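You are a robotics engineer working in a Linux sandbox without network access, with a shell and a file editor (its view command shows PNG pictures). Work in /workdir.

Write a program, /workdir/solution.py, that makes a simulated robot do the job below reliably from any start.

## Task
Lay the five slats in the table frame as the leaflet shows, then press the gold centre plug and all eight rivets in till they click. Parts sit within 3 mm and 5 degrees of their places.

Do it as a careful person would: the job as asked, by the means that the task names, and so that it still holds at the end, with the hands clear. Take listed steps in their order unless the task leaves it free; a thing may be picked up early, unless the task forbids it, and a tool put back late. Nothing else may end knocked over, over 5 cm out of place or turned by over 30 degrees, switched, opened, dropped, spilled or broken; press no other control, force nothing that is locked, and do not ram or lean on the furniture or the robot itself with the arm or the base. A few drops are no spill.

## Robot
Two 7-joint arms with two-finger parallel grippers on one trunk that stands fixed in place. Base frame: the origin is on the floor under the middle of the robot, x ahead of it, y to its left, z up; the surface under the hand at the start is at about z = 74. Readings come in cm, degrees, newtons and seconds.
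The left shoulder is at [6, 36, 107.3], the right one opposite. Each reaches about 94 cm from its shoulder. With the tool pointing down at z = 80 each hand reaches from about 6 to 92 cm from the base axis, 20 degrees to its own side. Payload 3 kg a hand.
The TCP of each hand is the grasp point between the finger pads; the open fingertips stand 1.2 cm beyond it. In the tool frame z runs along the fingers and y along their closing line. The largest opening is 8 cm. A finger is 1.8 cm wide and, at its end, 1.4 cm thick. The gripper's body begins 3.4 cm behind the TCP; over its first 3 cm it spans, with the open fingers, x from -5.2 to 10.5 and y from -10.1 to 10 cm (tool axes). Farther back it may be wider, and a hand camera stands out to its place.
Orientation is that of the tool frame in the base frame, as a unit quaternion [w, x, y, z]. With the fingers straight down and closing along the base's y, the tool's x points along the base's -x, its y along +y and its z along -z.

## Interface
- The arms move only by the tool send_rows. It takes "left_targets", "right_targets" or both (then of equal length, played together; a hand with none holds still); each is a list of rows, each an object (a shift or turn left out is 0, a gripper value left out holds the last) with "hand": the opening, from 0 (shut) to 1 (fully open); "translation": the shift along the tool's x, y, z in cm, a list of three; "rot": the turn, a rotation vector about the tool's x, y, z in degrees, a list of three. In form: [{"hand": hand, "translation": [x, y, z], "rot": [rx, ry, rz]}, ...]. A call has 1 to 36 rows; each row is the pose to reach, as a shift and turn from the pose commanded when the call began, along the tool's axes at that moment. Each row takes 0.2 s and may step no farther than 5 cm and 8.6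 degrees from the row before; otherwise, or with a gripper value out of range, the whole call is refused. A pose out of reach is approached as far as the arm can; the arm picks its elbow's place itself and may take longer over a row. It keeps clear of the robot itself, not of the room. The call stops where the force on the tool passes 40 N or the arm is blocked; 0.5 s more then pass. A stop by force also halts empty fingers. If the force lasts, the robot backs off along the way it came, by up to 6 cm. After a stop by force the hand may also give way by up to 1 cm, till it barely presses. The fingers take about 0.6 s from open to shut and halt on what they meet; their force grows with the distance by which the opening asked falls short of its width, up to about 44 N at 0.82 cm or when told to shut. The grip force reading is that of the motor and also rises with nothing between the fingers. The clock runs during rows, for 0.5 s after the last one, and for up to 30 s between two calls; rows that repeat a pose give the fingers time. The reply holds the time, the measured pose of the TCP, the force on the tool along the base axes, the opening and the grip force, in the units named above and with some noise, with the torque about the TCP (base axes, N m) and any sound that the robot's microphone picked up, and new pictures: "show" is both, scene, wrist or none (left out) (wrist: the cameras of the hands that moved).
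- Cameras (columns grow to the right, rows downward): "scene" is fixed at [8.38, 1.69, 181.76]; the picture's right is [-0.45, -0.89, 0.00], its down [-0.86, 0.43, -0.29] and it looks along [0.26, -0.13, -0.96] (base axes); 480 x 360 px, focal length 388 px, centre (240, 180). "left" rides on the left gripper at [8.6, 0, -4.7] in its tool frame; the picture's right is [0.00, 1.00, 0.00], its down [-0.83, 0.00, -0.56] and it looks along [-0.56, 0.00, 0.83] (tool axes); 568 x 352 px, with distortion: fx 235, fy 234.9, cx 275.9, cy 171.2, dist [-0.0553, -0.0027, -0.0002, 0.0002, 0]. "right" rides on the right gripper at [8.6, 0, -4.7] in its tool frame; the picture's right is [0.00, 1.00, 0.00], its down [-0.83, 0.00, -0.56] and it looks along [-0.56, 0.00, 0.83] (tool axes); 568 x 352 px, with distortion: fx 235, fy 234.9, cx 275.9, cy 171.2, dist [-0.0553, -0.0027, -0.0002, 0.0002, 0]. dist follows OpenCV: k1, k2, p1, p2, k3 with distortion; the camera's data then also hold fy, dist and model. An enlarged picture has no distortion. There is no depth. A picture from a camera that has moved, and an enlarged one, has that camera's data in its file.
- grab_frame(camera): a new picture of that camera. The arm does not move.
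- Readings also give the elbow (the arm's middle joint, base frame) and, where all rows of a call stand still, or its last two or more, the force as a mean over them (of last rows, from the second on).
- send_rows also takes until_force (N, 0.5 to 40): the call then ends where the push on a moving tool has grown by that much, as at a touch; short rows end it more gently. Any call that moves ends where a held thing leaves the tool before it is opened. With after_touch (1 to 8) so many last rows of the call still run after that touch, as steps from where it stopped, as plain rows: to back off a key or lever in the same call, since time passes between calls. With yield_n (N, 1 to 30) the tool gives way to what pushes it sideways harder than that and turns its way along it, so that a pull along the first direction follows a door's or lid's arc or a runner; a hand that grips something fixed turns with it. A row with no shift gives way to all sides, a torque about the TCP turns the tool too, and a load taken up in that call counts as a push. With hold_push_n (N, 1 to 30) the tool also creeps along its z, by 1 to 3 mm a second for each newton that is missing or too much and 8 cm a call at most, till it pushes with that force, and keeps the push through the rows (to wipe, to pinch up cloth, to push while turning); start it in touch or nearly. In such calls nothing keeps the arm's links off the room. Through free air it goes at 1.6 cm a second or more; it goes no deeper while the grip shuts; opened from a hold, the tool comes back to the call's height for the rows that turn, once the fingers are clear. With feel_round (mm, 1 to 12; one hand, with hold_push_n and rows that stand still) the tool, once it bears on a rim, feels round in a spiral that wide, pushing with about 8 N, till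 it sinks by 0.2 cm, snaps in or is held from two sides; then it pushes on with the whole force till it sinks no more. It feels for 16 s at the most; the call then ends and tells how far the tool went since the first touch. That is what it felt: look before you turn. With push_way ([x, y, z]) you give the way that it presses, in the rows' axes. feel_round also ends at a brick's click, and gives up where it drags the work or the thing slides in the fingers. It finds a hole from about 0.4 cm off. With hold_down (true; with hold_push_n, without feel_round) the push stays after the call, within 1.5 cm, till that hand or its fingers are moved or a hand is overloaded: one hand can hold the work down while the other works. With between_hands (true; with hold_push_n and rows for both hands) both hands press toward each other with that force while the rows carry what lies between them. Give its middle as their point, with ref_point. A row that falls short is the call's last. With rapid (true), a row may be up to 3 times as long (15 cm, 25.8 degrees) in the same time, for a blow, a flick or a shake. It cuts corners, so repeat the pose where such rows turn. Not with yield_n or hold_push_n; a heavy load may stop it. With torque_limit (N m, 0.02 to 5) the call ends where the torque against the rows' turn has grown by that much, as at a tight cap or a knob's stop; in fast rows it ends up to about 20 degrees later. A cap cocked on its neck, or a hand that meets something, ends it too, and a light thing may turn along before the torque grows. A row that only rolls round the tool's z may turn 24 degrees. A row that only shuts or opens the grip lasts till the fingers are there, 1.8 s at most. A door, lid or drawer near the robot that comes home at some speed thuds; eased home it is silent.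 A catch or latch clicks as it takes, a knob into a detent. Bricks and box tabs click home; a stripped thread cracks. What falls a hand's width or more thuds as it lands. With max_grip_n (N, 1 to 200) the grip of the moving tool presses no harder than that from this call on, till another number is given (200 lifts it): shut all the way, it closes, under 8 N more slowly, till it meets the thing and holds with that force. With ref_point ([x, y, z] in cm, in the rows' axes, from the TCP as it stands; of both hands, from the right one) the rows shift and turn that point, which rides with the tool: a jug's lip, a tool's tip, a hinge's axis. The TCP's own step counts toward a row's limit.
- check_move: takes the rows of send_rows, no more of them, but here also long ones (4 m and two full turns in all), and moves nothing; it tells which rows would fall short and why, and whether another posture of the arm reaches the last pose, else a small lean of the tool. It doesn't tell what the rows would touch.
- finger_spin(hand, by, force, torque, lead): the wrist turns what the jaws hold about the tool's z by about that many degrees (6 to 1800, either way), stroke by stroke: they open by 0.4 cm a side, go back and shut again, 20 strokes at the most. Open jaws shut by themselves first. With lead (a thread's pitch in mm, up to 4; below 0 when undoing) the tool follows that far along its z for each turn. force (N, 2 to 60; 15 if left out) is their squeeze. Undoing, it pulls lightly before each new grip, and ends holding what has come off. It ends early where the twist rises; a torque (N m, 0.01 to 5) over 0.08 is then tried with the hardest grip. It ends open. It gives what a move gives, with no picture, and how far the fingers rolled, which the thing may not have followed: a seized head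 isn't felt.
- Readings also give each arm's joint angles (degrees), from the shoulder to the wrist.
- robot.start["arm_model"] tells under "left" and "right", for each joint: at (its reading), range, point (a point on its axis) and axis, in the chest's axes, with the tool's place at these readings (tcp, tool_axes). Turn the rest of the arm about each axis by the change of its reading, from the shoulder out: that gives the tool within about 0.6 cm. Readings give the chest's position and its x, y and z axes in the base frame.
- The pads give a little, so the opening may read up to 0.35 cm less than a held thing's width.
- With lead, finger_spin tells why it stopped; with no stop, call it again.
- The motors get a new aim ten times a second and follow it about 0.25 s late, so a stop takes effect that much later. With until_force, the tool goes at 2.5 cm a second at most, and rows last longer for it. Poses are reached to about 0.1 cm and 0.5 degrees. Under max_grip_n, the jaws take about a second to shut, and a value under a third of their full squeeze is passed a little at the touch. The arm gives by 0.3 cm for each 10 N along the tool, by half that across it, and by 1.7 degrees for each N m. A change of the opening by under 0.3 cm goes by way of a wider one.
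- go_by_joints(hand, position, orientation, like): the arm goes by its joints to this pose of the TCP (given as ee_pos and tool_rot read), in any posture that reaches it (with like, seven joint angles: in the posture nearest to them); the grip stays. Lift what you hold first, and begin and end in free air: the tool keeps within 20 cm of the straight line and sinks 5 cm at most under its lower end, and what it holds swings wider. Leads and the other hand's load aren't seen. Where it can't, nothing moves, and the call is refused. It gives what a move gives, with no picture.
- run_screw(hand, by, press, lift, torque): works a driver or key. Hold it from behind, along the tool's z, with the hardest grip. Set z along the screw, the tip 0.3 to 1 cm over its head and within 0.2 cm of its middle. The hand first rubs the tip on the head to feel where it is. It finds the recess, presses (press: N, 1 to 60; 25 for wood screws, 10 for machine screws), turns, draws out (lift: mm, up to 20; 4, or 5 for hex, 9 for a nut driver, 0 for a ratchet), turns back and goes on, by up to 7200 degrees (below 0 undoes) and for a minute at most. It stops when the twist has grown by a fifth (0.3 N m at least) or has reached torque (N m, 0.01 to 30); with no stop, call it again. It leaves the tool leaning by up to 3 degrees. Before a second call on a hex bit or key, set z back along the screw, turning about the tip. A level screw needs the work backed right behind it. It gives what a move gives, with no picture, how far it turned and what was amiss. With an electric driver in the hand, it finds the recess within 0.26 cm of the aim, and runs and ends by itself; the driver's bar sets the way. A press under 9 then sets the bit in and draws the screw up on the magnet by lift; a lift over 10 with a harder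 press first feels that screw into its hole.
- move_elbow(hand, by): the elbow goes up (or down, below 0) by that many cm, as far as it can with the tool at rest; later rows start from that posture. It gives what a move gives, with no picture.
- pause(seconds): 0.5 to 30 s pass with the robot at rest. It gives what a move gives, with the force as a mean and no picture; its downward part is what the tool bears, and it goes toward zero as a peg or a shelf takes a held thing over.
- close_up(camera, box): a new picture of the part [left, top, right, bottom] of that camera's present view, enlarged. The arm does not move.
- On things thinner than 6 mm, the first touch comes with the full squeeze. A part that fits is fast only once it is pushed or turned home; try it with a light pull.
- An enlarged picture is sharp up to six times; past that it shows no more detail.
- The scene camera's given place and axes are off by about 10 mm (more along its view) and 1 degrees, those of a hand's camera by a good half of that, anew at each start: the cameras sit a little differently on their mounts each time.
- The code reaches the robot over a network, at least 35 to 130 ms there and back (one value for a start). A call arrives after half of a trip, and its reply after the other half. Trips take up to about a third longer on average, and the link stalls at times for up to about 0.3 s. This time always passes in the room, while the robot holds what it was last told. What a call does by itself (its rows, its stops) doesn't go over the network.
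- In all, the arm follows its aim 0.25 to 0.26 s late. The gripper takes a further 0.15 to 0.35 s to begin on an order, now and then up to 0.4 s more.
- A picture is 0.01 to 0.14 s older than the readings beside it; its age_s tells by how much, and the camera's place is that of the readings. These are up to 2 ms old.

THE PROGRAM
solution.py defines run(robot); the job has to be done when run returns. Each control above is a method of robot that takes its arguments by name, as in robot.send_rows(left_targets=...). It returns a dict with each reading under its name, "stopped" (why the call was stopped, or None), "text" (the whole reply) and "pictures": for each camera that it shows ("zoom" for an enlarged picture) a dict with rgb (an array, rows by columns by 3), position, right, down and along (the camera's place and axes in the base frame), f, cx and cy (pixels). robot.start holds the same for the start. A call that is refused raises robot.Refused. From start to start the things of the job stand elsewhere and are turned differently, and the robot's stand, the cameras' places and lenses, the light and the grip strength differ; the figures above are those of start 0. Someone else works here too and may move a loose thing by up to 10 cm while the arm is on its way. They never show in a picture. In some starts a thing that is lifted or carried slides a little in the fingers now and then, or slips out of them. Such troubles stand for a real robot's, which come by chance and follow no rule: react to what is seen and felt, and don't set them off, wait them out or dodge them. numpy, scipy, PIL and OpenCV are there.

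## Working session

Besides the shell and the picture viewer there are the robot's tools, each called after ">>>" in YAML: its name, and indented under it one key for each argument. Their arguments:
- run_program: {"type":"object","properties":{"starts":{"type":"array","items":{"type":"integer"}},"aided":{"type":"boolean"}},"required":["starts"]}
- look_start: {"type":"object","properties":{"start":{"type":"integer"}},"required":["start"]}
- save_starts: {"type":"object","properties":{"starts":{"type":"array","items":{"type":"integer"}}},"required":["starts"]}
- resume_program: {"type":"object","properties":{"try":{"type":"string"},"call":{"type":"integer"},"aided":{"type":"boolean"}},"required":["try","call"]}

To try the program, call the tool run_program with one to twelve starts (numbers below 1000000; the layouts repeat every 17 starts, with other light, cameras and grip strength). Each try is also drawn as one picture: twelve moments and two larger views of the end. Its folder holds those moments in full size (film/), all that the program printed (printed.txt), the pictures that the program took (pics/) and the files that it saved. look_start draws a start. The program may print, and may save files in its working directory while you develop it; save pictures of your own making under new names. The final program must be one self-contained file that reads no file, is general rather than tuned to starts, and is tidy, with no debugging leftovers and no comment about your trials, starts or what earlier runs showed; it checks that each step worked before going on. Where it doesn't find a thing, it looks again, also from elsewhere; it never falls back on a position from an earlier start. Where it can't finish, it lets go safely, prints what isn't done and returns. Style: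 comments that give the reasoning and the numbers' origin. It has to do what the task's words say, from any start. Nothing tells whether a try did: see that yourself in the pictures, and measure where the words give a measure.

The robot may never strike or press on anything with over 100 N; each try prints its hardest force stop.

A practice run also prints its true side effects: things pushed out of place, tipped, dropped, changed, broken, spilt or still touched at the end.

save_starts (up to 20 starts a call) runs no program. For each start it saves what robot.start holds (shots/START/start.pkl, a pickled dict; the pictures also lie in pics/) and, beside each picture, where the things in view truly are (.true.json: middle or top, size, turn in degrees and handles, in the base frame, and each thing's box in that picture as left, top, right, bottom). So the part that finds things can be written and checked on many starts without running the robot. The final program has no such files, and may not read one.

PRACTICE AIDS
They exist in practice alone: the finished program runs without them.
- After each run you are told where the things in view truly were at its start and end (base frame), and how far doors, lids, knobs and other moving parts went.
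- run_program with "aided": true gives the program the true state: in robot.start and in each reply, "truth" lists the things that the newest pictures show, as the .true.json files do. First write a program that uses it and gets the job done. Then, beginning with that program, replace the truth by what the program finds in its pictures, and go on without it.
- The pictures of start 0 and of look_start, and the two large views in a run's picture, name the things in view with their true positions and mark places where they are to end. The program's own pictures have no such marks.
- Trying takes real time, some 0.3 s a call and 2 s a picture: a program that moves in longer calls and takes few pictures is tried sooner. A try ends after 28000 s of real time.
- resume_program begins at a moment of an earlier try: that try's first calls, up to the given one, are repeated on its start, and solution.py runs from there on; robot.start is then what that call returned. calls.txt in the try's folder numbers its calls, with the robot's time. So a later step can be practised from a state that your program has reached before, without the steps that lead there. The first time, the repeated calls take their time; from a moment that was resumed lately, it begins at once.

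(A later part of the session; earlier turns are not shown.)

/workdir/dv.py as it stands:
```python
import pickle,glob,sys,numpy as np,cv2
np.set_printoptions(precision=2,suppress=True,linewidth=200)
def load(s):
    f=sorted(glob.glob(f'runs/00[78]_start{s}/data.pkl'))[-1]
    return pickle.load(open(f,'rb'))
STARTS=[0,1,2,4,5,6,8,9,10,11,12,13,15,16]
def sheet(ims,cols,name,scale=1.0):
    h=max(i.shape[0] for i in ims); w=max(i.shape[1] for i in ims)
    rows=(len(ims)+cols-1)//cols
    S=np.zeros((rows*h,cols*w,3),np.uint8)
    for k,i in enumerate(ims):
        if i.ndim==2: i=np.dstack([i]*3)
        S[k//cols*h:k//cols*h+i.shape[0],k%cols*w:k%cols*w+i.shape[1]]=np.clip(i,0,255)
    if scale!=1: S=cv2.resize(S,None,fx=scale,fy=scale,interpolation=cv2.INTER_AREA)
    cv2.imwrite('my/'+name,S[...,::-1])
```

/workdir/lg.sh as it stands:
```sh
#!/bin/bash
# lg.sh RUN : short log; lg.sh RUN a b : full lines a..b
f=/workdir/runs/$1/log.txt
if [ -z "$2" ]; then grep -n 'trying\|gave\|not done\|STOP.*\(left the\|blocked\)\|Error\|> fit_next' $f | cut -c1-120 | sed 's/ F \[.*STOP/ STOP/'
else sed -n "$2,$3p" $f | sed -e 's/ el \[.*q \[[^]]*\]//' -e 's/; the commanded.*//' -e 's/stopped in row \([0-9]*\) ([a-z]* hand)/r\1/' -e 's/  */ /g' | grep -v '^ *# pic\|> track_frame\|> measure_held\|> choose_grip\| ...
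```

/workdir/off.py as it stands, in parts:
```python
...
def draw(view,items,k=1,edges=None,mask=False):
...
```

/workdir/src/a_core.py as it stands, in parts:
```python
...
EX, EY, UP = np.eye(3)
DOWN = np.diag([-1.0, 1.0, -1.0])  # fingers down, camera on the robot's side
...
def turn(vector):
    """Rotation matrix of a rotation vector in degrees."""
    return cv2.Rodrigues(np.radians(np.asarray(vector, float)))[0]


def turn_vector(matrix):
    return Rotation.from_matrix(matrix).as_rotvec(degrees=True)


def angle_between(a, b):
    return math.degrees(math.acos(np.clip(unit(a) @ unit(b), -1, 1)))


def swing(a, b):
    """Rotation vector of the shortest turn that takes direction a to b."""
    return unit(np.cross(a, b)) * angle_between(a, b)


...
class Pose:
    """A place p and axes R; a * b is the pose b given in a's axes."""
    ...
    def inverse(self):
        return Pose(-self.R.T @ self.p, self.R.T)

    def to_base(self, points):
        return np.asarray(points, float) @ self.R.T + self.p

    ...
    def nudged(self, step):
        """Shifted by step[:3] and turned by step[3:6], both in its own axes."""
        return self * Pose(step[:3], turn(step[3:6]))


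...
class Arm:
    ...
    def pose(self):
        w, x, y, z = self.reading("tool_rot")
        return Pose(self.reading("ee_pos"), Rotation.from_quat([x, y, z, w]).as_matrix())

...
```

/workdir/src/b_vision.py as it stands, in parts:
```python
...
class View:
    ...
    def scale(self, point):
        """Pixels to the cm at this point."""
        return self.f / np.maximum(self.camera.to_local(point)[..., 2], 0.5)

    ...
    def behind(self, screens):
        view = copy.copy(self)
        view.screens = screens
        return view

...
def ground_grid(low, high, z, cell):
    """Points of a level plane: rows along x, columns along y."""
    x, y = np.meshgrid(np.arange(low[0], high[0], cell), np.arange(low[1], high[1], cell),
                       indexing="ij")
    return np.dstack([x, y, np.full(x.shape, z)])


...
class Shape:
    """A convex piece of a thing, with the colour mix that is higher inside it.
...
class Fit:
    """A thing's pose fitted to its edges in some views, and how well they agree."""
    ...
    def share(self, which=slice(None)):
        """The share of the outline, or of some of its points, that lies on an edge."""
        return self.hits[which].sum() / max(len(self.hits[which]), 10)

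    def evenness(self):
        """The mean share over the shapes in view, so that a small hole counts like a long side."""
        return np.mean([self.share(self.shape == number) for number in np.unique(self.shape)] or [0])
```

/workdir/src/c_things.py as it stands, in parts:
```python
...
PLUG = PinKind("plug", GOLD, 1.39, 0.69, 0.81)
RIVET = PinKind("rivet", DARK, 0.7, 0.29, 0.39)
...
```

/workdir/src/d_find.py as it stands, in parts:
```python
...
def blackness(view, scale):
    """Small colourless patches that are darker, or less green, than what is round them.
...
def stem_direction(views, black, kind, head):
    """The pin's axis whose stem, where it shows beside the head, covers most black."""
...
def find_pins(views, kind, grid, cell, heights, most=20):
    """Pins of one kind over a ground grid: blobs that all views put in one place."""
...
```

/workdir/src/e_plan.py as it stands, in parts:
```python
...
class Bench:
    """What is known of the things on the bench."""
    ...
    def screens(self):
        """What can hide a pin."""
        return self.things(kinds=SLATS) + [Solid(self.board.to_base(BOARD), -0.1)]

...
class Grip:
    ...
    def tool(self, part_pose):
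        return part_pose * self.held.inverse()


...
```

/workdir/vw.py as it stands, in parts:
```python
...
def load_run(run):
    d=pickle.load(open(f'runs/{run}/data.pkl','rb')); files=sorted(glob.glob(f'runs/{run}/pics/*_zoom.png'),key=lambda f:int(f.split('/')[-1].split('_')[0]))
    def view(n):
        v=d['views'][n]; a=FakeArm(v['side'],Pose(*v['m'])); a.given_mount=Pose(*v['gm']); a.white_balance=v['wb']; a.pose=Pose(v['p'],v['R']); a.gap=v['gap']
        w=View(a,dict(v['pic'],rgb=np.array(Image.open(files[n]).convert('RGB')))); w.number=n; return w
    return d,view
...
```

```bash
cd /workdir && W=170 ./lg.sh 015_start1 1000 1210 | cut -c1-150 | grep -v 'go_by' | head -150
```

```text
 . t1354 r 11 [ 62.35 -30.46 79.05] y0 l0 F [-0.7 0.9 0.4] gap 4.19 uf4 
 . t1356 r 5 [ 62.34 -30.46 79.05] y0 l0 F [0.5 0.4 0.2] gap 2.57 
 . t1358 r 5 [ 62.27 -30.42 81.61] y0 l0 F [ 0.4 0. -0.8] gap 2.57 
 > set_pin right
 > hover right 4.70 [1.50, 2.50, 1.50]
 . t1359 r 2 [ 62.24 -30.47 86.44] y0 l0 F [-0.1 0.2 -0.7] gap 2.57 
 . t1361 r 6 [ 61.67 -11.83 86.49] y0 l0 F [ 0. -0.4 0.8] gap 2.57 
 . t1363 r 9 [60.99 7. 86.3 ] y0 l0 F [ 1.4 -0.2 0. ] gap 2.57 
 ~ fit 120 measure_held [v148] n 116 share 0.41 0.35 d [ 0.03 -0.05 0.03] [ 0.29 -1.1 -0. ]
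 ~ fit 121 measure_held [v148] n 120 share 0.48 0.41 d [ 0.03 -0.1 0.15] [0.44 1.06 0. ]
 ~ fit 122 measure_held [v148] n 116 share 0.39 0.35 d [-0.04 -0.04 -0.21] [ 0.27 -0.77 0. ]
 ~ fit 123 measure_held [v148] n 116 share 0.42 0.32 d [-0.07 -0.08 -0.14] [0.18 0.51 0. ]
 ~ fit 124 measure_held [v148] n 118 share 0.38 0.30 d [-0.03 -0.07 -0.08] [0.34 0.34 0. ]
 ~ fit 125 measure_held [v148] n 125 share 0.06 0.06 d [0.03 0.02 0.04] [0.01 0.09 0. ]
 ~ fit 126 measure_held [v148] n 118 share 0.14 0.13 d [-0.04 -0. -0.11] [-0.01 -0.6 -0. ]
 ~ fit 127 measure_held [v148] n 128 share 0.06 0.05 d [-0.03 -0. -0.05] [ 0.03 0.1 -0. ]
 ~ fit 128 measure_held [v148] n 122 share 0.06 0.05 d [ 0.01 -0.01 0.05] [-0.02 -0.07 -0. ]
 ~ fit 129 measure_held [v148] n 126 share 0.54 0.50 d [ 0.08 -0.15 0.04] [0.38 0.03 0. ]
 ~ fit 130 measure_held [v148] n 119 share 0.33 0.24 d [-0.04 0.03 -0.27] [ 0.1 -1.05 -0. ]
 ~ fit 131 measure_held [v148] n 136 share 0.10 0.07 d [0. 0.03 0. ] [-0.03 -0.53 -0. ]
 ~ fit 132 measure_held [v148] n 130 share 0.08 0.08 d [-0.01 0. 0.01] [-0.03 0.09 0. ]
 ~ fit 133 measure_held [v148] n 125 share 0.21 0.15 d [0.02 0.04 0.02] [ 0.07 -0.02 0. ]
 ~ fit 134 measure_held [v148] n 133 share 0.10 0.06 d [-0.02 -0.01 -0.1 ] [ 0.02 -0.09 0. ]
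 ~ fit 135 measure_held [v148] n 109 share 0.44 0.36 d [ 0.09 -0.08 0.09] [ 0.26 1.29 -0. ]
 ~ fit 136 measure_held [v148] n 120 share 0.22 0.20 d [ 0.01 -0.03 -0.03] [ 0.14 -0.89 0. ]
 ~ fit 137 measure_held [v148] n 107 share 0.26 0.17 d [0.08 0.03 0.12] [0.03 0.35 0. ]
 ~ fit 138 measure_held [v148] n 121 share 0.38 0.36 d [ 0.04 -0.06 -0.04] [0.24 0.27 0. ]
 ~ fit 139 measure_held [v148] n 105 share 0.30 0.21 d [-0.06 -0.04 -0.07] [0.06 0.11 0. ]
 ~ fit 140 measure_held [v148] n 127 share 0.20 0.17 d [-0.05 0.03 -0.14] [ 0. -0.55 -0. ]
 ~ fit 141 measure_held [v148] n 108 share 0.39 0.29 d [ 0.01 -0.09 -0.02] [ 0.17 0.08 -0. ]
 ~ fit 142 measure_held [v148] n 120 share 0.21 0.21 d [-0.04 -0. -0.18] [ 0.05 -0.48 -0. ]
 ~ fit 143 measure_held [v148] n 111 share 0.32 0.21 d [ 0.01 -0.01 0.08] [0.03 1.13 0. ]
 ~ fit 144 measure_held [v148] n 130 share 0.22 0.18 d [ 0.01 -0. 0.07] [ 0.06 -0.83 0. ]
 ~ fit 145 measure_held [v148] n 117 share 0.09 0.11 d [0.03 0.01 0.02] [ 0.01 -0.06 0. ]
 ~ fit 146 measure_held [v148] n 134 share 0.06 0.06 d [0.01 0.02 0.04] [ 0.02 0.2 -0. ]
 ~ fit 147 measure_held [v148] n 109 share 0.33 0.28 d [-0.01 0.01 -0.06] [-0.01 0.09 -0. ]
 ~ fit 148 measure_held [v148] n 124 share 0.23 0.19 d [0.03 0.02 0.12] [-0.02 0.2 0. ]
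 ~ fit 149 measure_held [v148] n 114 share 0.10 0.07 d [-0.03 0.01 0. ] [-0.01 -0.73 -0. ]
 ~ fit 150 measure_held [v148] n 136 share 0.06 0.07 d [-0.02 -0.02 -0.05] [0.06 0.17 0. ]
 ~ fit 151 measure_held [v148] n 105 share 0.30 0.22 d [-0.04 -0.04 -0.17] [ 0.13 -0.31 0. ]
 ~ fit 152 measure_held [v148] n 133 share 0.05 0.04 d [-0. -0.01 -0.01] [ 0.06 0.17 -0. ]
 ~ fit 153 measure_held [v148] n 115 share 0.29 0.22 d [ 0.07 -0.01 0.21] [0.08 0.56 0. ]
 ~ fit 154 measure_held [v148] n 128 share 0.32 0.29 d [ 0.01 -0.11 -0.05] [ 0.35 -1.12 -0. ]
 ~ fit 155 measure_held [v148] n 110 share 0.29 0.19 d [-0.06 -0.01 -0.17] [-0.02 0.01 0. ]
 ~ fit 156 measure_held [v148] n 131 share 0.24 0.20 d [-0.04 -0. -0.11] [ 0.16 -0.13 0. ]
 ~ fit 157 measure_held [v148] n 117 share 0.12 0.10 d [ 0. 0.03 -0.05] [-0.06 -0.3 -0. ]
 ~ fit 158 measure_held [v148] n 140 share 0.09 0.07 d [ 0.02 -0.01 -0.03] [ 0.02 -0.28 -0. ]
 ~ fit 159 measure_held [v148] n 114 share 0.09 0.09 d [-0.03 0. -0.02] [-0.06 -0.22 0. ]
 ~ fit 160 measure_held [v148] n 139 share 0.14 0.12 d [ 0.05 -0. 0.1 ] [-0. 0.22 -0. ]
 ~ fit 161 measure_held [v148] n 117 share 0.31 0.21 d [ 0. -0.01 -0.02] [ 0.05 -0.29 -0. ]
 ~ fit 162 measure_held [v148] n 136 share 0.21 0.17 d [0.04 0.01 0.11] [ 0.16 -0.05 0. ]
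 ~ fit 163 measure_held [v148] n 122 share 0.11 0.06 d [-0.03 -0. -0.02] [-0.01 0.06 0. ]
 ~ fit 164 measure_held [v148] n 149 share 0.13 0.10 d [0. 0.03 0.05] [-0.08 0.58 0. ]
 ~ fit 165 measure_held [v148] n 76 share 0.55 0.45 d [-0.08 0.03 -0.24] [-0.03 0.13 0. ]
 ~ fit 166 measure_held [v148] n 126 share 0.12 0.12 d [ 0.01 -0.02 0.02] [ 0.02 -0.4 -0. ]
 ~ fit 167 measure_held [v148] n 82 share 0.34 0.25 d [ 0.06 0.01 -0.17] [-0.11 0.8 -0. ]
 ~ fit 168 measure_held [v148] n 125 share 0.26 0.26 d [ 0.01 -0.04 -0.18] [0.15 0.37 0. ]
 ~ fit 169 measure_held [v148] n 92 share 0.33 0.26 d [0.02 0.01 0.04] [0.03 0.39 0. ]
 ~ fit 170 measure_held [v148] n 134 share 0.07 0.06 d [-0.01 -0.01 -0.05] [-0. -0.07 0. ]
 ~ fit 171 measure_held [v148] n 88 share 0.28 0.18 d [ 0.06 -0.01 0.12] [0.02 0.67 0. ]
 ~ fit 172 measure_held [v148] n 131 share 0.15 0.16 d [ 0.02 -0.06 -0.01] [ 0.06 -0.01 0. ]
 ~ fit 173 measure_held [v148] n 87 share 0.36 0.25 d [ 0.08 -0.01 0.06] [-0. 0.23 0. ]
 ~ fit 174 measure_held [v148] n 133 share 0.14 0.13 d [ 0.01 -0.02 0.09] [ 0.12 -0.2 0. ]
 ~ fit 175 measure_held [v148] n 89 share 0.27 0.19 d [-0.08 -0. -0.09] [ 0.02 -0.4 0. ]
 ~ fit 176 measure_held [v148] n 138 share 0.07 0.06 d [-0.01 -0.03 -0.08] [ 0.02 0.31 -0. ]
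 ~ fit 177 measure_held [v148] n 86 share 0.20 0.10 d [ 0.02 -0. 0.04] [-0. 0.25 -0. ]
 ~ fit 178 measure_held [v148] n 129 share 0.22 0.21 d [ 0.03 -0.05 -0.02] [0.05 0.1 0. ]
 ~ fit 179 measure_held [v148] n 102 share 0.13 0.17 d [0.01 0. 0.04] [-0.02 0.64 0. ]
 ~ fit 180 measure_held [v148] n 141 share 0.14 0.13 d [-0.03 -0.02 -0.12] [ 0.05 0.72 -0. ]
 ~ fit 181 measure_held [v148] n 88 share 0.30 0.21 d [ 0.04 0.01 -0.1 ] [-0.01 0.41 0. ]
 ~ fit 182 measure_held [v148] n 134 share 0.10 0.11 d [ 0.02 -0.04 -0.07] [ 0.09 0.71 -0. ]
 ~ fit 183 measure_held [v148] n 94 share 0.35 0.36 d [0.06 0.01 0.06] [ 0.03 1.02 -0. ]
 ~ fit 184 measure_held [v148] n 134 share 0.25 0.25 d [ 0.02 -0.05 -0.13] [0.22 0.7 0. ]
 ~ fit 185 measure_held [v148] n 93 share 0.32 0.24 d [-0.04 -0.01 -0.04] [ 0.05 -0.48 -0. ]
 ~ fit 186 measure_held [v148] n 141 share 0.13 0.12 d [-0.01 -0.02 0.01] [ 0.04 -0.16 0. ]
 ~ fit 187 measure_held [v148] n 96 share 0.22 0.30 d [ 0.01 0.02 -0.05] [-0.01 -0.3 -0. ]
 ~ fit 188 measure_held [v148] n 151 share 0.13 0.11 d [0.03 0.01 0.1 ] [-0.01 0.04 -0. ]
 ~ fit 189 measure_held [v148] n 88 share 0.19 0.28 d [-0.02 -0.01 -0.03] [ 0. -0.51 -0. ]
 ~ fit 190 measure_held [v148] n 150 share 0.20 0.19 d [ 0.05 -0. 0.16] [-0.05 0.28 -0. ]
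 ~ fit 191 measure_held [v148] n 96 share 0.38 0.27 d [0.08 0.01 0.06] [-0. 0.62 0. ]
 ~ fit 192 measure_held [v148] n 142 share 0.13 0.11 d [ 0.03 -0.01 0.18] [ 0.13 -0.42 0. ]
 ~ fit 193 measure_held [v148] n 91 share 0.14 0.07 d [-0. -0. -0.] [-0.01 0.07 -0. ]
 ~ fit 194 measure_held [v148] n 162 share 0.35 0.35 d [ 0.05 -0. 0.17] [-0.08 1.02 0. ]
 < measure_held None P[-0.6 -0.17 1.59] y-179.9 l0.2 axis [0.08 0.15] cpu 1.8
 < hover [Place[0. 0. 1.8], P[0. 0. 2.05] y0.0 l0.0, v148] cpu 2.1
 > find_hole v148 Place[0. 0. 1.8]
 ~ fit 195 find_hole [v148] n 133 share 0.87 0.83 d [-0.01 0.01 0. ] [0. 0. 0.]
 < find_hole [-0.06 -0. 1.4 ] cpu 0.0
 . t1366 r 3 [60.27 7.22 84.41] y0 l0 F [-0.8 -0.2 0.1] gap 2.57 
 . t1368 r 3 [60.27 7.22 84.39] y0 l0 F [ 0.9 -0.5 -0.2] gap 2.57 
 . t1369 r 3 [60.29 7.2 84.44] y0 l0 F [0. 0.3 0.2] gap 2.57 
 . t1371 r 13 [60.41 7.17 83.81] y0 l0 F [-0.2 -0.3 0.8] gap 2.57 uf4 STOP r8: the force on the tool changed by as much as was asked
 . t1372 r 3 [60.11 7.1 84.41] y1 l0 F [-1.1 1.1 0.4] gap 2.57 
 . t1374 r 13 [60.02 7.16 83.83] y1 l0 F [ 0.7 0. -0.1] gap 2.57 uf4 STOP r7: the force on the tool changed by as much as was asked
 . t1375 r 3 [60.58 7.22 84.37] y0 l0 F [-0.5 0.4 0.5] gap 2.57 
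 . t1378 r 13 [60.63 7.15 83.79] y0 l0 F [ 0.2 -0.5 1.7] gap 2.57 uf4 STOP r9: the force on the tool changed by as much as was asked
 . t1379 r 3 [59.87 7.21 84.39] y0 l0 F [ 0.8 0.5 -0.3] gap 2.57 
 . t1380 r 3 [59.87 7.22 84.4 ] y0 l0 F [-0.7 0.3 -0.3] gap 2.57 
 . t1381 r 3 [59.98 7.15 84.39] y0 l0 F [ 0.7 0. -0.2] gap 2.57 
 . t1383 r 13 [59.94 7.14 83.84] y0 l0 F [-0.1 0.2 -0.1] gap 2.57 uf4 STOP r7: the force on the tool changed by as much as was asked
 . t1384 r 3 [60.71 7.16 84.39] y0 l1 F [ 0.1 0.3 -0.5] gap 2.57 
 . t1387 r 13 [60.78 7.18 83.76] y0 l1 F [ 0.9 0.6 -0.6] gap 2.57 uf4 STOP r9: the force on the tool changed by as much as was asked
 !! set_pin the plug does not go into the slat
 !! fit_next the plug does not go into the slat
trying again: the plug does not go into the slat
> recover
 . t1388 r 6 [60.68 7.2 86.48] y0 l1 F [-0.3 0.2 -0.7] gap 2.57 
> fit_next plug
 > set_pin right
 > hover right 4.70 [1.50, 2.50, 1.50]
 . t1391 r 4 [60.33 7.22 86.61] y0 l0 F [-0.5 -0.1 -0.9] gap 2.57 
 ~ fit 196 measure_held [v149] n 132 share 0.55 0.50 d [0.02 0. 0.03] [0.16 1.83 0. ]
 ~ fit 197 measure_held [v149] n 134 share 0.49 0.46 d [ 0.19 -0.01 0.16] [-0.15 0.57 -0. ]
 ~ fit 198 measure_held [v149] n 136 share 0.40 0.47 d [ 0.06 -0.04 -0.01] [0.14 1.52 0. ]
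 ~ fit 199 measure_held [v149] n 125 share 0.67 0.72 d [ 0.18 -0.03 -0.21] [ 0.24 0.75 -0. ]
 ~ fit 200 measure_held [v149] n 134 share 0.49 0.47 d [ 0.13 -0.01 -0.08] [-0.16 -0.1 -0. ]
 ~ fit 201 measure_held [v149] n 133 share 0.41 0.49 d [-0.06 -0.05 -0.2 ] [0.07 0.06 0. ]
 ~ fit 202 measure_held [v149] n 134 share 0.18 0.19 d [0.04 0.04 0.11] [-0.25 0.59 0. ]
 ~ fit 203 measure_held [v149] n 135 share 0.41 0.50 d [-0.02 -0.03 -0.16] [ 0.18 -0.2 -0. ]
 ~ fit 204 measure_held [v149] n 123 share 0.71 0.76 d [-0.07 -0.03 -0.24] [ 0.25 -0.65 0. ]
 ~ fit 205 measure_held [v149] n 141 share 0.40 0.38 d [0.06 0.03 0.1 ] [-0.08 1.16 0. ]
 ~ fit 206 measure_held [v149] n 138 share 0.32 0.39 d [ 0.05 -0.03 0.08] [0.08 0.68 0. ]
 ~ fit 207 measure_held [v149] n 138 share 0.13 0.19 d [-0.02 -0.03 -0.02] [ 0.14 -0.17 -0. ]
 ~ fit 208 measure_held [v149] n 136 share 0.12 0.10 d [0.02 0.03 0.03] [ 0.04 -0.07 -0. ]
 ~ fit 209 measure_held [v149] n 142 share 0.30 0.31 d [-0.01 0.03 -0.11] [-0.14 0.09 0. ]
 ~ fit 210 measure_held [v149] n 142 share 0.11 0.09 d [ 0.02 0.03 -0.07] [ 0.02 -0.25 0. ]
 ~ fit 211 measure_held [v149] n 121 share 0.40 0.40 d [0.06 0.03 0.15] [-0.02 1.24 -0. ]
 ~ fit 212 measure_held [v149] n 130 share 0.60 0.62 d [ 0.14 -0.03 -0.13] [0.19 0.51 0. ]
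 ~ fit 213 measure_held [v149] n 116 share 0.25 0.19 d [-0.03 0.01 -0.24] [-0.04 0.36 0. ]
 ~ fit 214 measure_held [v149] n 136 share 0.49 0.46 d [ 0.06 -0.01 0.06] [ 0.15 -0.35 0. ]
 ~ fit 215 measure_held [v149] n 123 share 0.37 0.37 d [-0.03 0.03 -0.04] [-0.04 1.19 -0. ]
 ~ fit 216 measure_held [v149] n 139 share 0.44 0.50 d [-0.03 -0.04 -0.17] [ 0.23 -1.01 0. ]
 ~ fit 217 measure_held [v149] n 118 share 0.37 0.38 d [ 0.08 0.01 -0. ] [ 0.04 0.95 -0. ]
 ~ fit 218 measure_held [v149] n 127 share 0.77 0.79 d [-0. -0.03 -0.25] [ 0.3 -1.9 0. ]
 ~ fit 219 measure_held [v149] n 127 share 0.39 0.39 d [0.06 0.04 0.09] [-0.1 1.63 -0. ]
 ~ fit 220 measure_held [v149] n 141 share 0.43 0.50 d [ 0.04 -0.04 0.07] [ 0.15 -0.15 0. ]
 ~ fit 221 measure_held [v149] n 128 share 0.38 0.52 d [ 0.09 -0.02 0.05] [ 0.17 1.35 -0. ]
 ~ fit 222 measure_held [v149] n 143 share 0.24 0.29 d [-0.03 -0.02 -0.08] [0.05 0.56 0. ]
 ~ fit 223 measure_held [v149] n 126 share 0.20 0.13 d [-0.05 -0. -0.04] [-0.06 -0.17 -0. ]
 ~ fit 224 measure_held [v149] n 141 share 0.47 0.43 d [0.06 0.01 0.22] [0.12 0.24 0. ]
 ~ fit 225 measure_held [v149] n 132 share 0.30 0.43 d [ 0.09 -0.02 0.08] [0.09 1.96 0. ]
 ~ fit 226 measure_held [v149] n 146 share 0.22 0.25 d [-0.01 -0.02 -0.07] [ 0.05 0.2 -0. ]
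 ~ fit 227 measure_held [v149] n 117 share 0.38 0.41 d [-0. -0.01 -0.16] [0. 1.05 0. ]
 ~ fit 228 measure_held [v149] n 132 share 0.25 0.29 d [-0.01 -0. -0.1 ] [ 0.14 0.76 -0. ]
 ~ fit 229 measure_held [v149] n 136 share 0.35 0.37 d [0.13 0.05 0.22] [-0.24 2.06 -0. ]
 ~ fit 230 measure_held [v149] n 142 share 0.44 0.39 d [ 0.03 0.01 -0.04] [ 0.08 -0.25 0. ]
 ~ fit 231 measure_held [v149] n 130 share 0.35 0.35 d [-0.02 0.04 -0.14] [-0.19 0.15 0. ]
 ~ fit 232 measure_held [v149] n 141 share 0.40 0.45 d [-0.02 -0.03 -0.12] [ 0.23 -0.54 0. ]
 ~ fit 233 measure_held [v149] n 124 share 0.32 0.46 d [-0.01 -0.03 -0.1 ] [ 0.18 -0.05 -0. ]
 ~ fit 234 measure_held [v149] n 146 share 0.13 0.17 d [ 0. -0.03 0.01] [0.06 0.35 0. ]
```

```bash
cd /workdir && python3 vw.py 015_start1 a.png 3 v62 v64 v82 v83 v148 f129 v149 f218 v84 >/dev/null; python3 - <<'E'
import cv2
im=cv2.imread('/workdir/my/a.png'); print(im.shape)
E
```

```text
(1053, 1704, 3)
```

View /workdir/my/a.png

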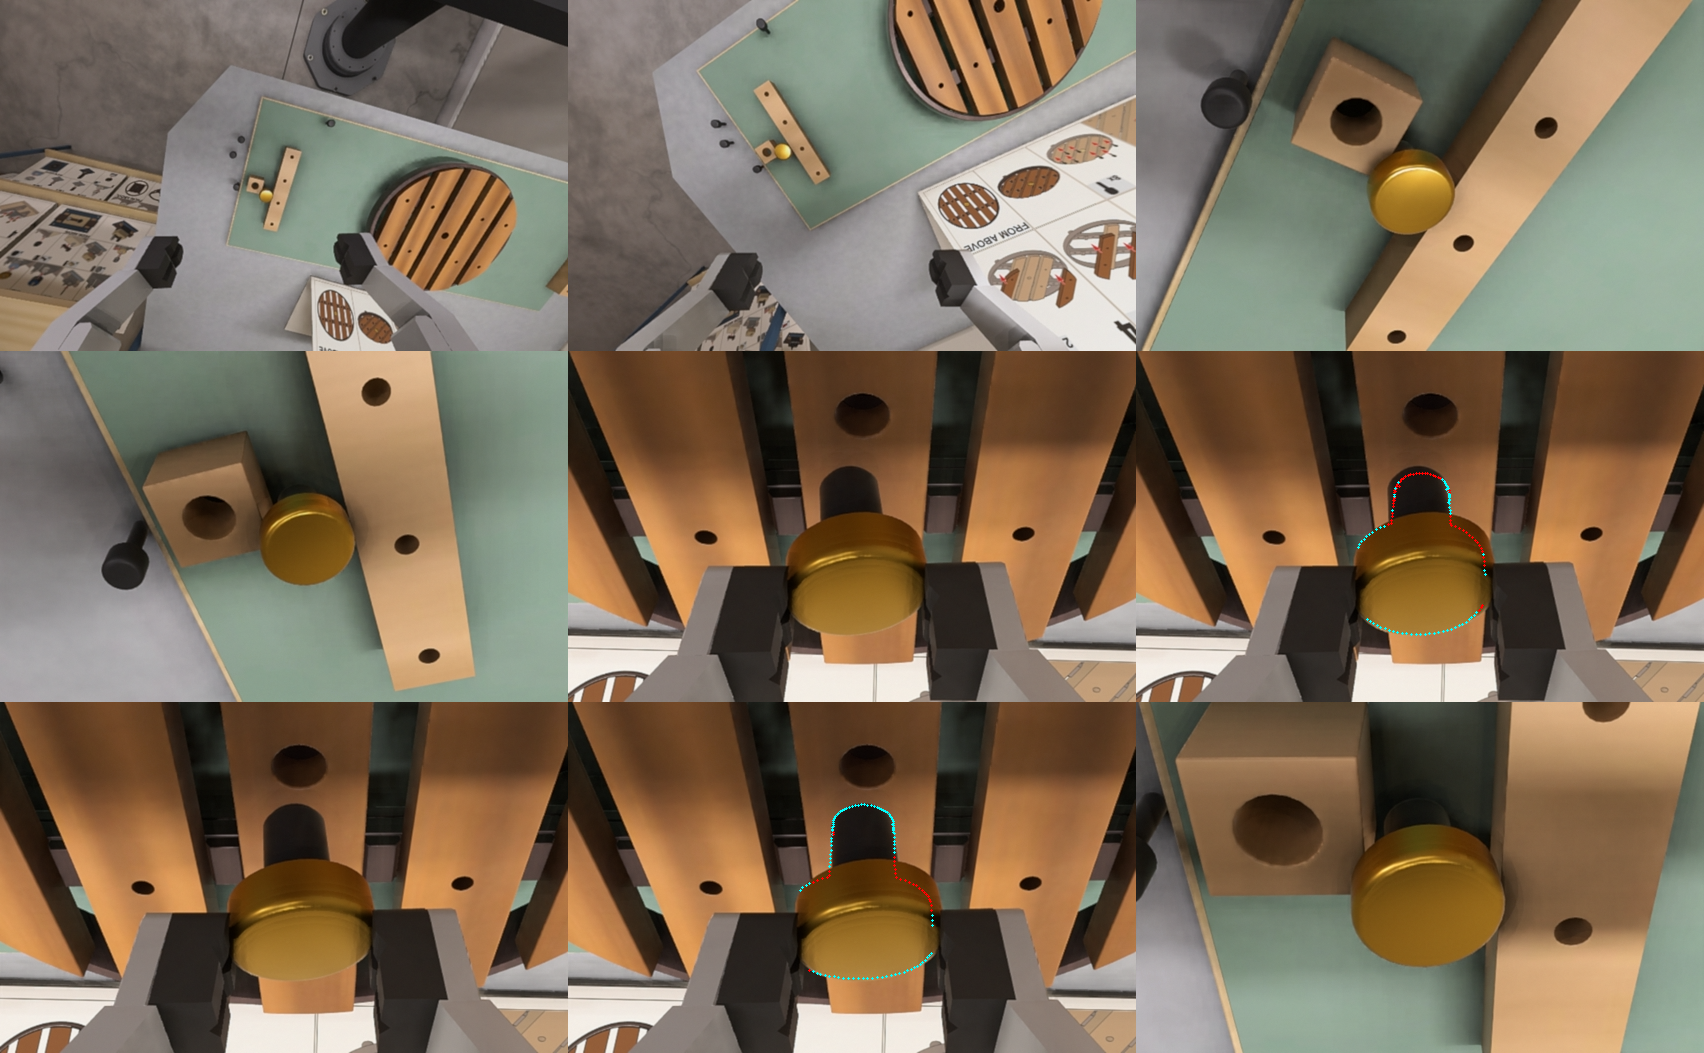

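```bash
cd /workdir && cat > t22.py <<'E'
from vw import *
d,view=load_run('015_start1')
ims=[]
for n in (148,149):
    v=view(n); kind=PLUG
    local=Pose(R=DOWN)
    shapes=[Shape(s.mix, local.to_base(s.corners), s.solid, s.spacing) for s in kind.shapes]
    res=[]
    for x,z,p in itertools.product(np.arange(-.9,.91,.3),np.arange(0.6,1.9,.3),range(-24,25,12)):
        start=(v.tool*Pose([x,0,z])).nudged([0,0,0,0,p,0])
        f=Fit([v],start,shapes,[0.3,0.1,0.3,3,6,0],0.2)
        q=v.tool.inverse()*f.pose
        res.append((f.evenness(),f.share(),q.p,turn_vector(q.R),f))
    res.sort(key=lambda r:-r[0])
    for r in res[:6]: print(n,'%.2f %.2f'%r[:2],r[2],r[3])
    ims.append(draw(v,[(res[0][4].pose,shapes)],2)[100:650,300:850])
sheet(ims,2,'a.png')
E
python3 t22.py; grep -h 'measure_held None' runs/015_start1/log.txt | cut -c1-100 | sed -n 6,10p; for s in 0 3 5 6 7 9 13; do grep -A60 '> fit_next plug' runs/015_start$s/log.txt | grep -B1 'measure_held None' | cut -c1-110 | head -2; done
```

```text
148 0.98 0.99 [-0.1  -0.03  1.32] [ 5.69 -0.43 -0.03]
148 0.95 0.96 [-0.1  -0.03  1.33] [ 5.66 -0.47  0.03]
148 0.95 0.96 [-0.13 -0.04  1.34] [ 5.46 -0.29  0.06]
148 0.94 0.96 [-0.12 -0.04  1.34] [ 5.51 -0.29 -0.02]
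148 0.88 0.85 [-0.21 -0.07  1.39] [ 4.55 -0.09  0.03]
148 0.80 0.71 [ 0.59 -0.1   1.13] [  3.58 -13.83   0.29]
149 0.99 0.99 [-0.1  -0.04  1.34] [5.06 3.36 0.1 ]
149 0.99 0.99 [-0.11 -0.03  1.35] [5.07 3.32 0.06]
149 0.99 0.99 [-0.08 -0.04  1.33] [ 4.9   3.17 -0.05]
149 0.99 0.99 [-0.09 -0.04  1.34] [4.96 3.18 0.03]
149 0.96 0.97 [-0.12 -0.04  1.36] [4.93 3.19 0.01]
149 0.93 0.92 [-0.13 -0.07  1.33] [ 4.08  4.87 -0.35]
   < measure_held None P[-0.02 -0.01  0.13] y179.8 l0.1 axis [-0.14 -0.01] cpu 0.0
   < measure_held None P[-0.6  -0.17  1.59] y-179.9 l0.2 axis [0.08 0.15] cpu 1.8
   < measure_held None P[ 0.02 -0.2   1.34] y-179.9 l0.8 axis [0.73 0.4 ] cpu 1.5
   < measure_held None P[-0.07 -0.02  1.12] y180.0 l0.4 axis [-0.38 -0.12] cpu 0.0
   < measure_held None P[-0.01 -0.01  0.87] y-179.9 l0.5 axis [-0.54  0.12] cpu 0.0
    ~ fit 191 measure_held [v54] n 147 share 0.06 0.07 d [-0.01  0.   -0.02] [-0.05  0.03 -0.  ]
   < measure_held None P[-0.06  0.04  1.  ] y-16.3 l24.5 axis [-23.72   0.12] cpu 0.3
    ~ fit 121 measure_held [v66] n 113 share 0.99 0.99 d [-0.05  0.04 -0.03] [ 0.02 -0.45  0.  ]
   < measure_held None P[-0.02 -0.    0.83] y-150.1 l0.6 axis [0.56 0.05] cpu 0.0
    ~ fit 186 measure_held [v54] n 111 share 1.00 1.00 d [-0.08  0.02  0.05] [-0.06 -0.63  0.  ]
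   < measure_held None P[-0.12  0.02  0.89] y179.9 l0.7 axis [0.74 0.06] cpu 0.0
    ~ fit 75 measure_held [v75] n 127 share 0.91 0.92 d [-0.01  0.   -0.06] [ 0.16  0.65 -0.  ]
   < measure_held None P[0.35 0.01 1.16] y7.7 l25.7 axis [-24.82   0.26] cpu 0.0
    ~ fit 199 measure_held [v54] n 111 share 0.97 0.98 d [-0.09  0.05  0.01] [-0.01 -1.25  0.  ]
   < measure_held None P[-0.14  0.    0.78] y180.0 l9.4 axis [9.35 0.22] cpu 0.0
    ~ fit 216 measure_held [v54] n 109 share 0.97 0.97 d [-0.09 -0.04  0.08] [-0.11 -1.23 -0.  ]
   < measure_held None P[-0.08 -0.02  1.02] y179.9 l9.4 axis [ 9.34 -0.  ] cpu 0.0
    ~ fit 283 measure_held [v56] n 115 share 0.99 0.99 d [-0.16 -0.05  0.13] [0.03 1.47 0.  ]
   < measure_held None P[-0.23  0.05  1.14] y179.8 l1.2 axis [-1.24 -0.09] cpu 0.1
```

View /workdir/my/a.png

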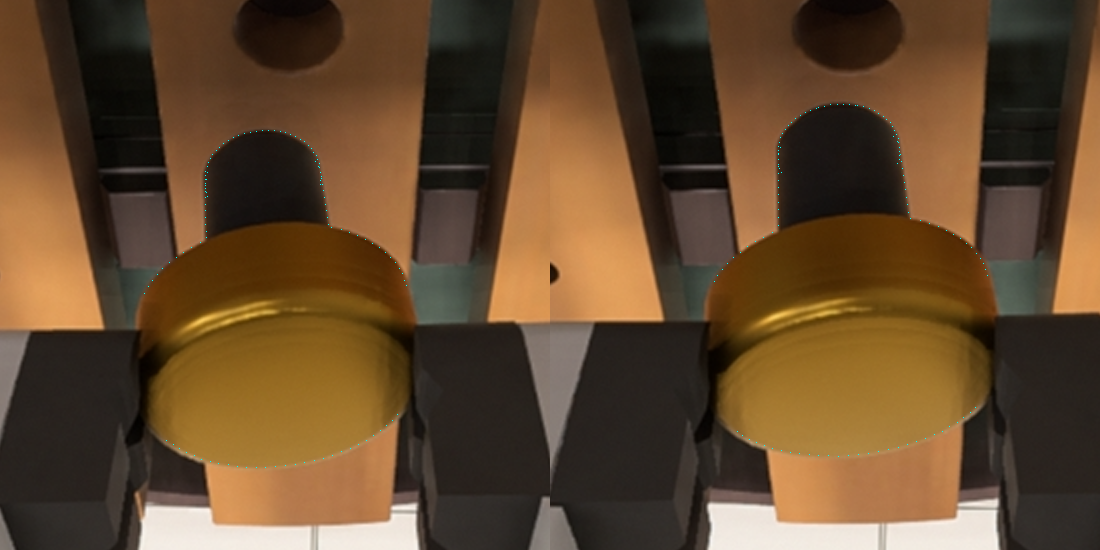

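```bash
cd /workdir && grep -n 'calibrate_camera\|> scan\|# picture' runs/015_start1/log.txt | awk '/scan|calib/{printf "\n%s ", substr($0,1,90)} /picture/{printf "%s ", $4}' | cut -c1-160; cat > t23.py <<'E'
from vw import *
import sys
d,view=load_run('015_start1')
F=Pose([60.98,7.01,78.5],turn(0.1*UP))
B=Bench(F)
_fh=fit_head
def fit_head(views,black,kind,head):
    p=_fh(views,black,kind,head)
    f=Fit(views,p.pose,kind.shapes,np.zeros(6),0.15)
    print('   head',head,'->',p.pose.p,'lean %.0f q%.2f'%(angle_between(p.pose.R[:,2],UP),p.quality),[(int((f.shape==k).sum()),round(f.share(f.shape==k),2)) for k in range(3)])
    return p
import off
off.fit_head=fit_head
for a in map(int,sys.argv[1:]):
    V=[view(n).behind(B.screens()) for n in range(a,a+5)]
    grid=ground_grid([39,-55],[91,5],74,0.2)
    print(a,V[0].arm.side)
    off.find_pins(V,PLUG,grid,0.2,np.arange(0.7,9,0.5))
E
python3 t23.py 16 62 77
```

```text
0 
5:> calibrate_camera left 1 2 3 4 5 
20: ~ fit 0 calibrate_camera [v1, v2, v3, v4, v5] n 600 share 0.93 0.92 d [0. 0. 0.] [0. 0 
21:< calibrate_camera None P[60.98  7.01 78.5 ] y0.1 l0.0 wb [0.99 1.   1.02] cpu 2.3 
22:> scan left [64.93 39.01 75.1 ] [26, 30] 0 6 7 8 9 10 
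50:> calibrate_camera right 11 12 13 14 15 
68: ~ fit 2 calibrate_camera [v11, v12, v13, v14, v15] n 600 share 0.93 0.92 d [0. 0. 0.]  
69:< calibrate_camera None P[61.01  7.01 78.51] y0.2 l0.0 wb [1.   1.   1.03] cpu 2.3 
70:> scan right [ 65.03 -24.99  75.1 ] [26, 30] 0 16 17 18 19 20 21 22 23 24 25 26 27 28 29 30 31 32 33 34 35 36 37 38 39 40 41 42 43 44 45 46 47 48 49 50 51 52
486:   > scan left [64.93 39.01 75.1 ] [26, 30] 20 57 58 59 60 61 
509:   > scan right [ 65.03 -24.99  75.1 ] [26, 30] 20 62 63 64 65 66 
533:   > scan right [60.98  7.01 75.1 ] [22, 22] 20 67 68 69 70 71 
564:   > scan left [64.93 39.01 75.1 ] [26, 30] -20 72 73 74 75 76 
595:   > scan right [ 65.03 -24.99  75.1 ] [26, 30] -20 77 78 79 80 81 82 83 84 
645: > scan right [ 62.32 -30.43  75.1 ] [17, 17] 15 85 86 87 88 89 
670:   > scan left [64.93 39.01 75.1 ] [26, 30] 20 90 91 92 93 94 
696:   > scan right [ 65.03 -24.99  75.1 ] [26, 30] 20 95 96 97 98 99 
721:   > scan right [60.98  7.01 75.1 ] [22, 22] 20 100 101 102 103 104 
755:   > scan left [64.93 39.01 75.1 ] [26, 30] -20 105 106 107 108 109 
786:   > scan right [ 65.03 -24.99  75.1 ] [26, 30] -20 110 111 112 113 114 
809:   > scan right [60.98  7.01 75.1 ] [22, 22] -20 115 116 117 118 119 
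840:   > scan left [64.93 39.01 75.1 ] [26, 30] 20 120 121 122 123 124 
872:   > scan right [ 65.03 -24.99  75.1 ] [26, 30] 20 125 126 127 128 129 
896:   > scan right [60.98  7.01 75.1 ] [22, 22] 20 130 131 132 133 134 
929:   > scan left [64.93 39.01 75.1 ] [26, 30] -20 135 136 137 138 139 
961:   > scan right [ 65.03 -24.99  75.1 ] [26, 30] -20 140 141 142 143 144 145 146 147 148 149 150 151 152 153 154 155 156 157 158 159 160 161 162 163 164 
1389: > scan right [55.98 -3.99 75.1 ] [17, 17] 0 165 166 167 168 169 170 171 172 173 174 175 176 177 178 179 180 181 182 183 184 185 186 187 188 189 190 191 
16 right
   head [ 62.2 -30.4  78.2] -> [ 62.31 -30.33  77.81] lean 0 q0.56 [(484, np.float64(0.7)), (63, np.float64(0.17)), (73, np.float64(0.08))]
62 right
   head [ 62.2 -30.4  78.2] -> [ 62.34 -30.39  77.73] lean 0 q0.52 [(452, np.float64(0.65)), (71, np.float64(0.15)), (82, np.float64(0.15))]
77 right
   head [ 62.4 -30.6  77.7] -> [ 62.34 -30.42  77.69] lean 0 q0.65 [(455, np.float64(0.8)), (67, np.float64(0.13)), (66, np.float64(0.12))]
```

```bash
cd /workdir && W=170 ./lg.sh 015_start5 716 800 | grep -v '^ *\. t\|measure_held \[' | head -60; grep -n '> scan\|> measure \|<rivet' runs/015_start5/log.txt | sed -n 20,60p | cut -c1-130
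```

```text
 !! hover r7: the held thing left the tool
 !! set_pin r7: the held thing left the tool
 !! fit_next r7: the held thing left the tool
trying again: r7: the held thing left the tool
> recover
 > scan right [ 74.86 -20.1 75.08] [17, 17] 0
 < scan None P[99.58 -2.84 73.98] y10.5 l0.0
> fit_next rivet
 > fetch rivet
 > measure [v78, v79] rivet P[ 63.25 -39.66 77.63] y0.0 l0.0
 < measure <rivet P[ 63.29 -39.65 77.68] y0.0 l0.0 q0.85 f0> cpu 0.5
 < choose_grip [right, Grip(P[0. 0. 0.85] y-165.0 l0.0 open 2.8 c0.0)] cpu 2.2
 > pick <rivet P[ 63.29 -39.65 77.68] y0.0 l0.0 q0.86 f1> right Grip(P[0. 0. 0.85] y-165.0 l0.0 open 2.8 c0.0)
 > set_pin right
 > hover right 4.70 [1.50, 2.50, 1.50]
 < measure_held None P[-0.03 0.01 0.91] y-165.1 l0.6 axis [-0.3 0.5] cpu 0.0
 < hover [Place[5.2 5.5 1.8], P[5.2 5.5 2.05] y-15.0 l0.0, v81] cpu 0.5
 > find_hole v81 Place[5.2 5.5 1.8]
 ~ fit 193 find_hole [v81] n 74 share 1.00 1.00 d [ 0.01 -0.1 0. ] [0. 0. 0.]
 < find_hole [5.18 5.5 1.4 ] cpu 0.0
 > press Place[5.2 5.5 1.8] 3
> fit_next rivet
 > fetch rivet
 > measure [v82, v83] rivet P[ 75.88 -30.46 75.69] y0.0 l0.0
 < measure <rivet P[ 75.95 -30.45 75.67] y0.0 l0.0 q0.74 f0> cpu 0.4
 < choose_grip [right, Grip(P[0. 0. 1.05] y-150.0 l0.0 open 2.8 c0.6)] cpu 3.3
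286:  > measure [v33, v34] middling slat P[ 65.98 -18.17  76.4 ] y179.9 l1.9
321:  > measure [v37, v38] middling slat P[66.01 -3.46 79.86] y179.8 l0.0
337:  > measure [v39, v40] short slat P[ 65.99 -25.16  76.36] y180.0 l0.1
446:  > measure [v43, v44] short slat P[65.95 -8.92 79.86] y179.9 l0.0
465:  > measure [v45, v46] short slat P[60.42 50.1  75.87] y-17.2 l5.9
503:  > measure [v49, v50] short slat P[65.97 13.01 79.86] y0.1 l0.0
520:  > measure [v51, v52] plug P[ 57.13 -42.54  76.61] y0.0 l0.0
569:  > measure [v55, v56] rivet P[ 92.01 -57.96  74.82] y14.9 l49.4
575: > scan right [ 92.01 -57.96  75.08] [17, 17] 0
591:      <rivet P[82.07 29.25 77.67] y0.0 l0.0 q0.93 f0>
592:      <rivet P[50.05 42.19 77.71] y0.0 l0.0 q0.93 f0>
593:      <rivet P[67.66 36.22 77.7 ] y0.0 l0.0 q0.91 f0>
594:      <rivet P[80.94 40.54 77.68] y0.0 l0.0 q0.91 f0>
595:      <rivet P[ 62.15 -46.86  76.54] y0.0 l0.0 q0.91 f0>
596:      <rivet P[ 67.94 -44.95  76.55] y0.0 l0.0 q0.91 f0>
597:      <rivet P[ 77.46 -39.6   77.59] y0.0 l0.0 q0.89 f0>
598:      <rivet P[ 63.25 -39.66  77.63] y0.0 l0.0 q0.86 f0> cpu 7.6
606:  > measure [v62, v63] rivet P[ 62.15 -46.86  76.54] y0.0 l0.0
607:  < measure <rivet P[ 62.18 -46.85  76.55] y0.0 l0.0 q0.97 f0>  cpu 0.5
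608:  > choose_grip <rivet P[ 62.18 -46.85  76.55] y0.0 l0.0 q0.91 f1> [..]
610:  > pick <rivet P[ 62.18 -46.85  76.55] y0.0 l0.0 q0.91 f1> right Grip(P[0.   0.   0.85] y180.0 l0.0 open 2.8 c0.0)
654:  > measure [v66, v67] rivet P[ 67.94 -44.95  76.55] y0.0 l0.0
655:  < measure <rivet P[ 68.02 -44.95  76.55] y0.0 l0.0 q0.97 f0>  cpu 0.5
656:  > choose_grip <rivet P[ 68.02 -44.95  76.55] y0.0 l0.0 q0.91 f1> [..]
658:  > pick <rivet P[ 68.02 -44.95  76.55] y0.0 l0.0 q0.91 f1> right Grip(P[0.   0.   0.85] y180.0 l0.0 open 2.8 c0.0)
701:  > measure [v70, v71] rivet P[ 77.46 -39.6   77.59] y0.0 l0.0
702:  < measure <rivet P[ 77.5  -39.53  77.7 ] y0.0 l0.0 q0.96 f0>  cpu 0.5
703:  > choose_grip <rivet P[ 77.5  -39.53  77.7 ] y0.0 l0.0 q0.89 f1> [..]
705:  > pick <rivet P[ 77.5  -39.53  77.7 ] y0.0 l0.0 q0.89 f1> right Grip(P[0.   0.   0.85] y180.0 l0.0 open 2.8 c0.0)
723: > scan right [ 74.86 -20.1   75.08] [17, 17] 0
736:      <rivet P[82.07 29.25 77.67] y0.0 l0.0 q0.93 f0>
737:      <rivet P[50.05 42.19 77.71] y0.0 l0.0 q0.93 f0>
738:      <rivet P[67.66 36.22 77.7 ] y0.0 l0.0 q0.91 f0>
739:      <rivet P[80.94 40.54 77.68] y0.0 l0.0 q0.91 f0>
740:      <rivet P[ 63.25 -39.66  77.63] y0.0 l0.0 q0.86 f0>
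741:      <rivet P[ 75.88 -30.46  75.69] y0.0 l0.0 q0.88 f0> cpu 12.3
750:  > measure [v78, v79] rivet P[ 63.25 -39.66  77.63] y0.0 l0.0
751:  < measure <rivet P[ 63.29 -39.65  77.68] y0.0 l0.0 q0.85 f0>  cpu 0.5
752:  > choose_grip <rivet P[ 63.29 -39.65  77.68] y0.0 l0.0 q0.86 f1> [..]
754:  > pick <rivet P[ 63.29 -39.65  77.68] y0.0 l0.0 q0.86 f1> right Grip(P[0.   0.   0.85] y-165.0 l0.0 open 2.8 c0.0)
797:  > measure [v82, v83] rivet P[ 75.88 -30.46  75.69] y0.0 l0.0
```

```bash
cd /workdir && grep -m2 'calibrate_camera None' runs/015_start5/log.txt | cut -c1-90; cat > t24.py <<'E'
from vw import *
d,view=load_run('015_start5')
F=Pose([66.0,2.03,78.48],turn(0*UP)); B=Bench(F)
V=[view(n).behind(B.screens()) for n in (82,83)]
black=[blackness(v,float(v.scale(np.array([75.9,-30.45,75.7])))) for v in V]
head=np.array([75.95,-30.45,75.7]); kind=RIVET
ims=[]
for nm,pose,lee in (('stand',Pose(head),(1,1,1,0,0,0)),('up',Pose(head),(1,1,1,25,25,0)),('dir',Pose(head,turn(swing(UP,stem_direction(V,black,kind,head)))),(1,1,1,25,25,0))):
    f=Fit(V,pose,kind.shapes,lee,0.5)
    print(nm,f.pose.p,f.pose.R[:,2],'%.2f'%f.share(),[(int((f.shape==k).sum()),round(float(f.share(f.shape==k)),2)) for k in range(3)])
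    if nm!='up': ims+=[draw(v,[(f.pose,kind.shapes)],1) for v in V]
sheet(ims,2,'a.png')
E
python3 t24.py
```

```text
< calibrate_camera None P[65.96  2.   78.48] y0.1 l0.0 wb [1.05 1.   0.99] cpu 2.1
< calibrate_camera None P[65.96  2.04 78.46] y-0.1 l0.0 wb [1.03 1.   0.94] cpu 2.6
stand [ 75.95 -30.45  75.67] [0. 0. 1.] 0.75 [(100, 0.75), (0, 0.0), (0, 0.0)]
up [ 75.95 -30.45  75.66] [0.01 0.   1.  ] 0.74 [(100, 0.74), (0, 0.0), (0, 0.0)]
dir [ 75.86 -30.41  75.75] [0.06 0.99 0.11] 0.44 [(98, 0.47), (41, 0.51), (13, 0.0)]
```

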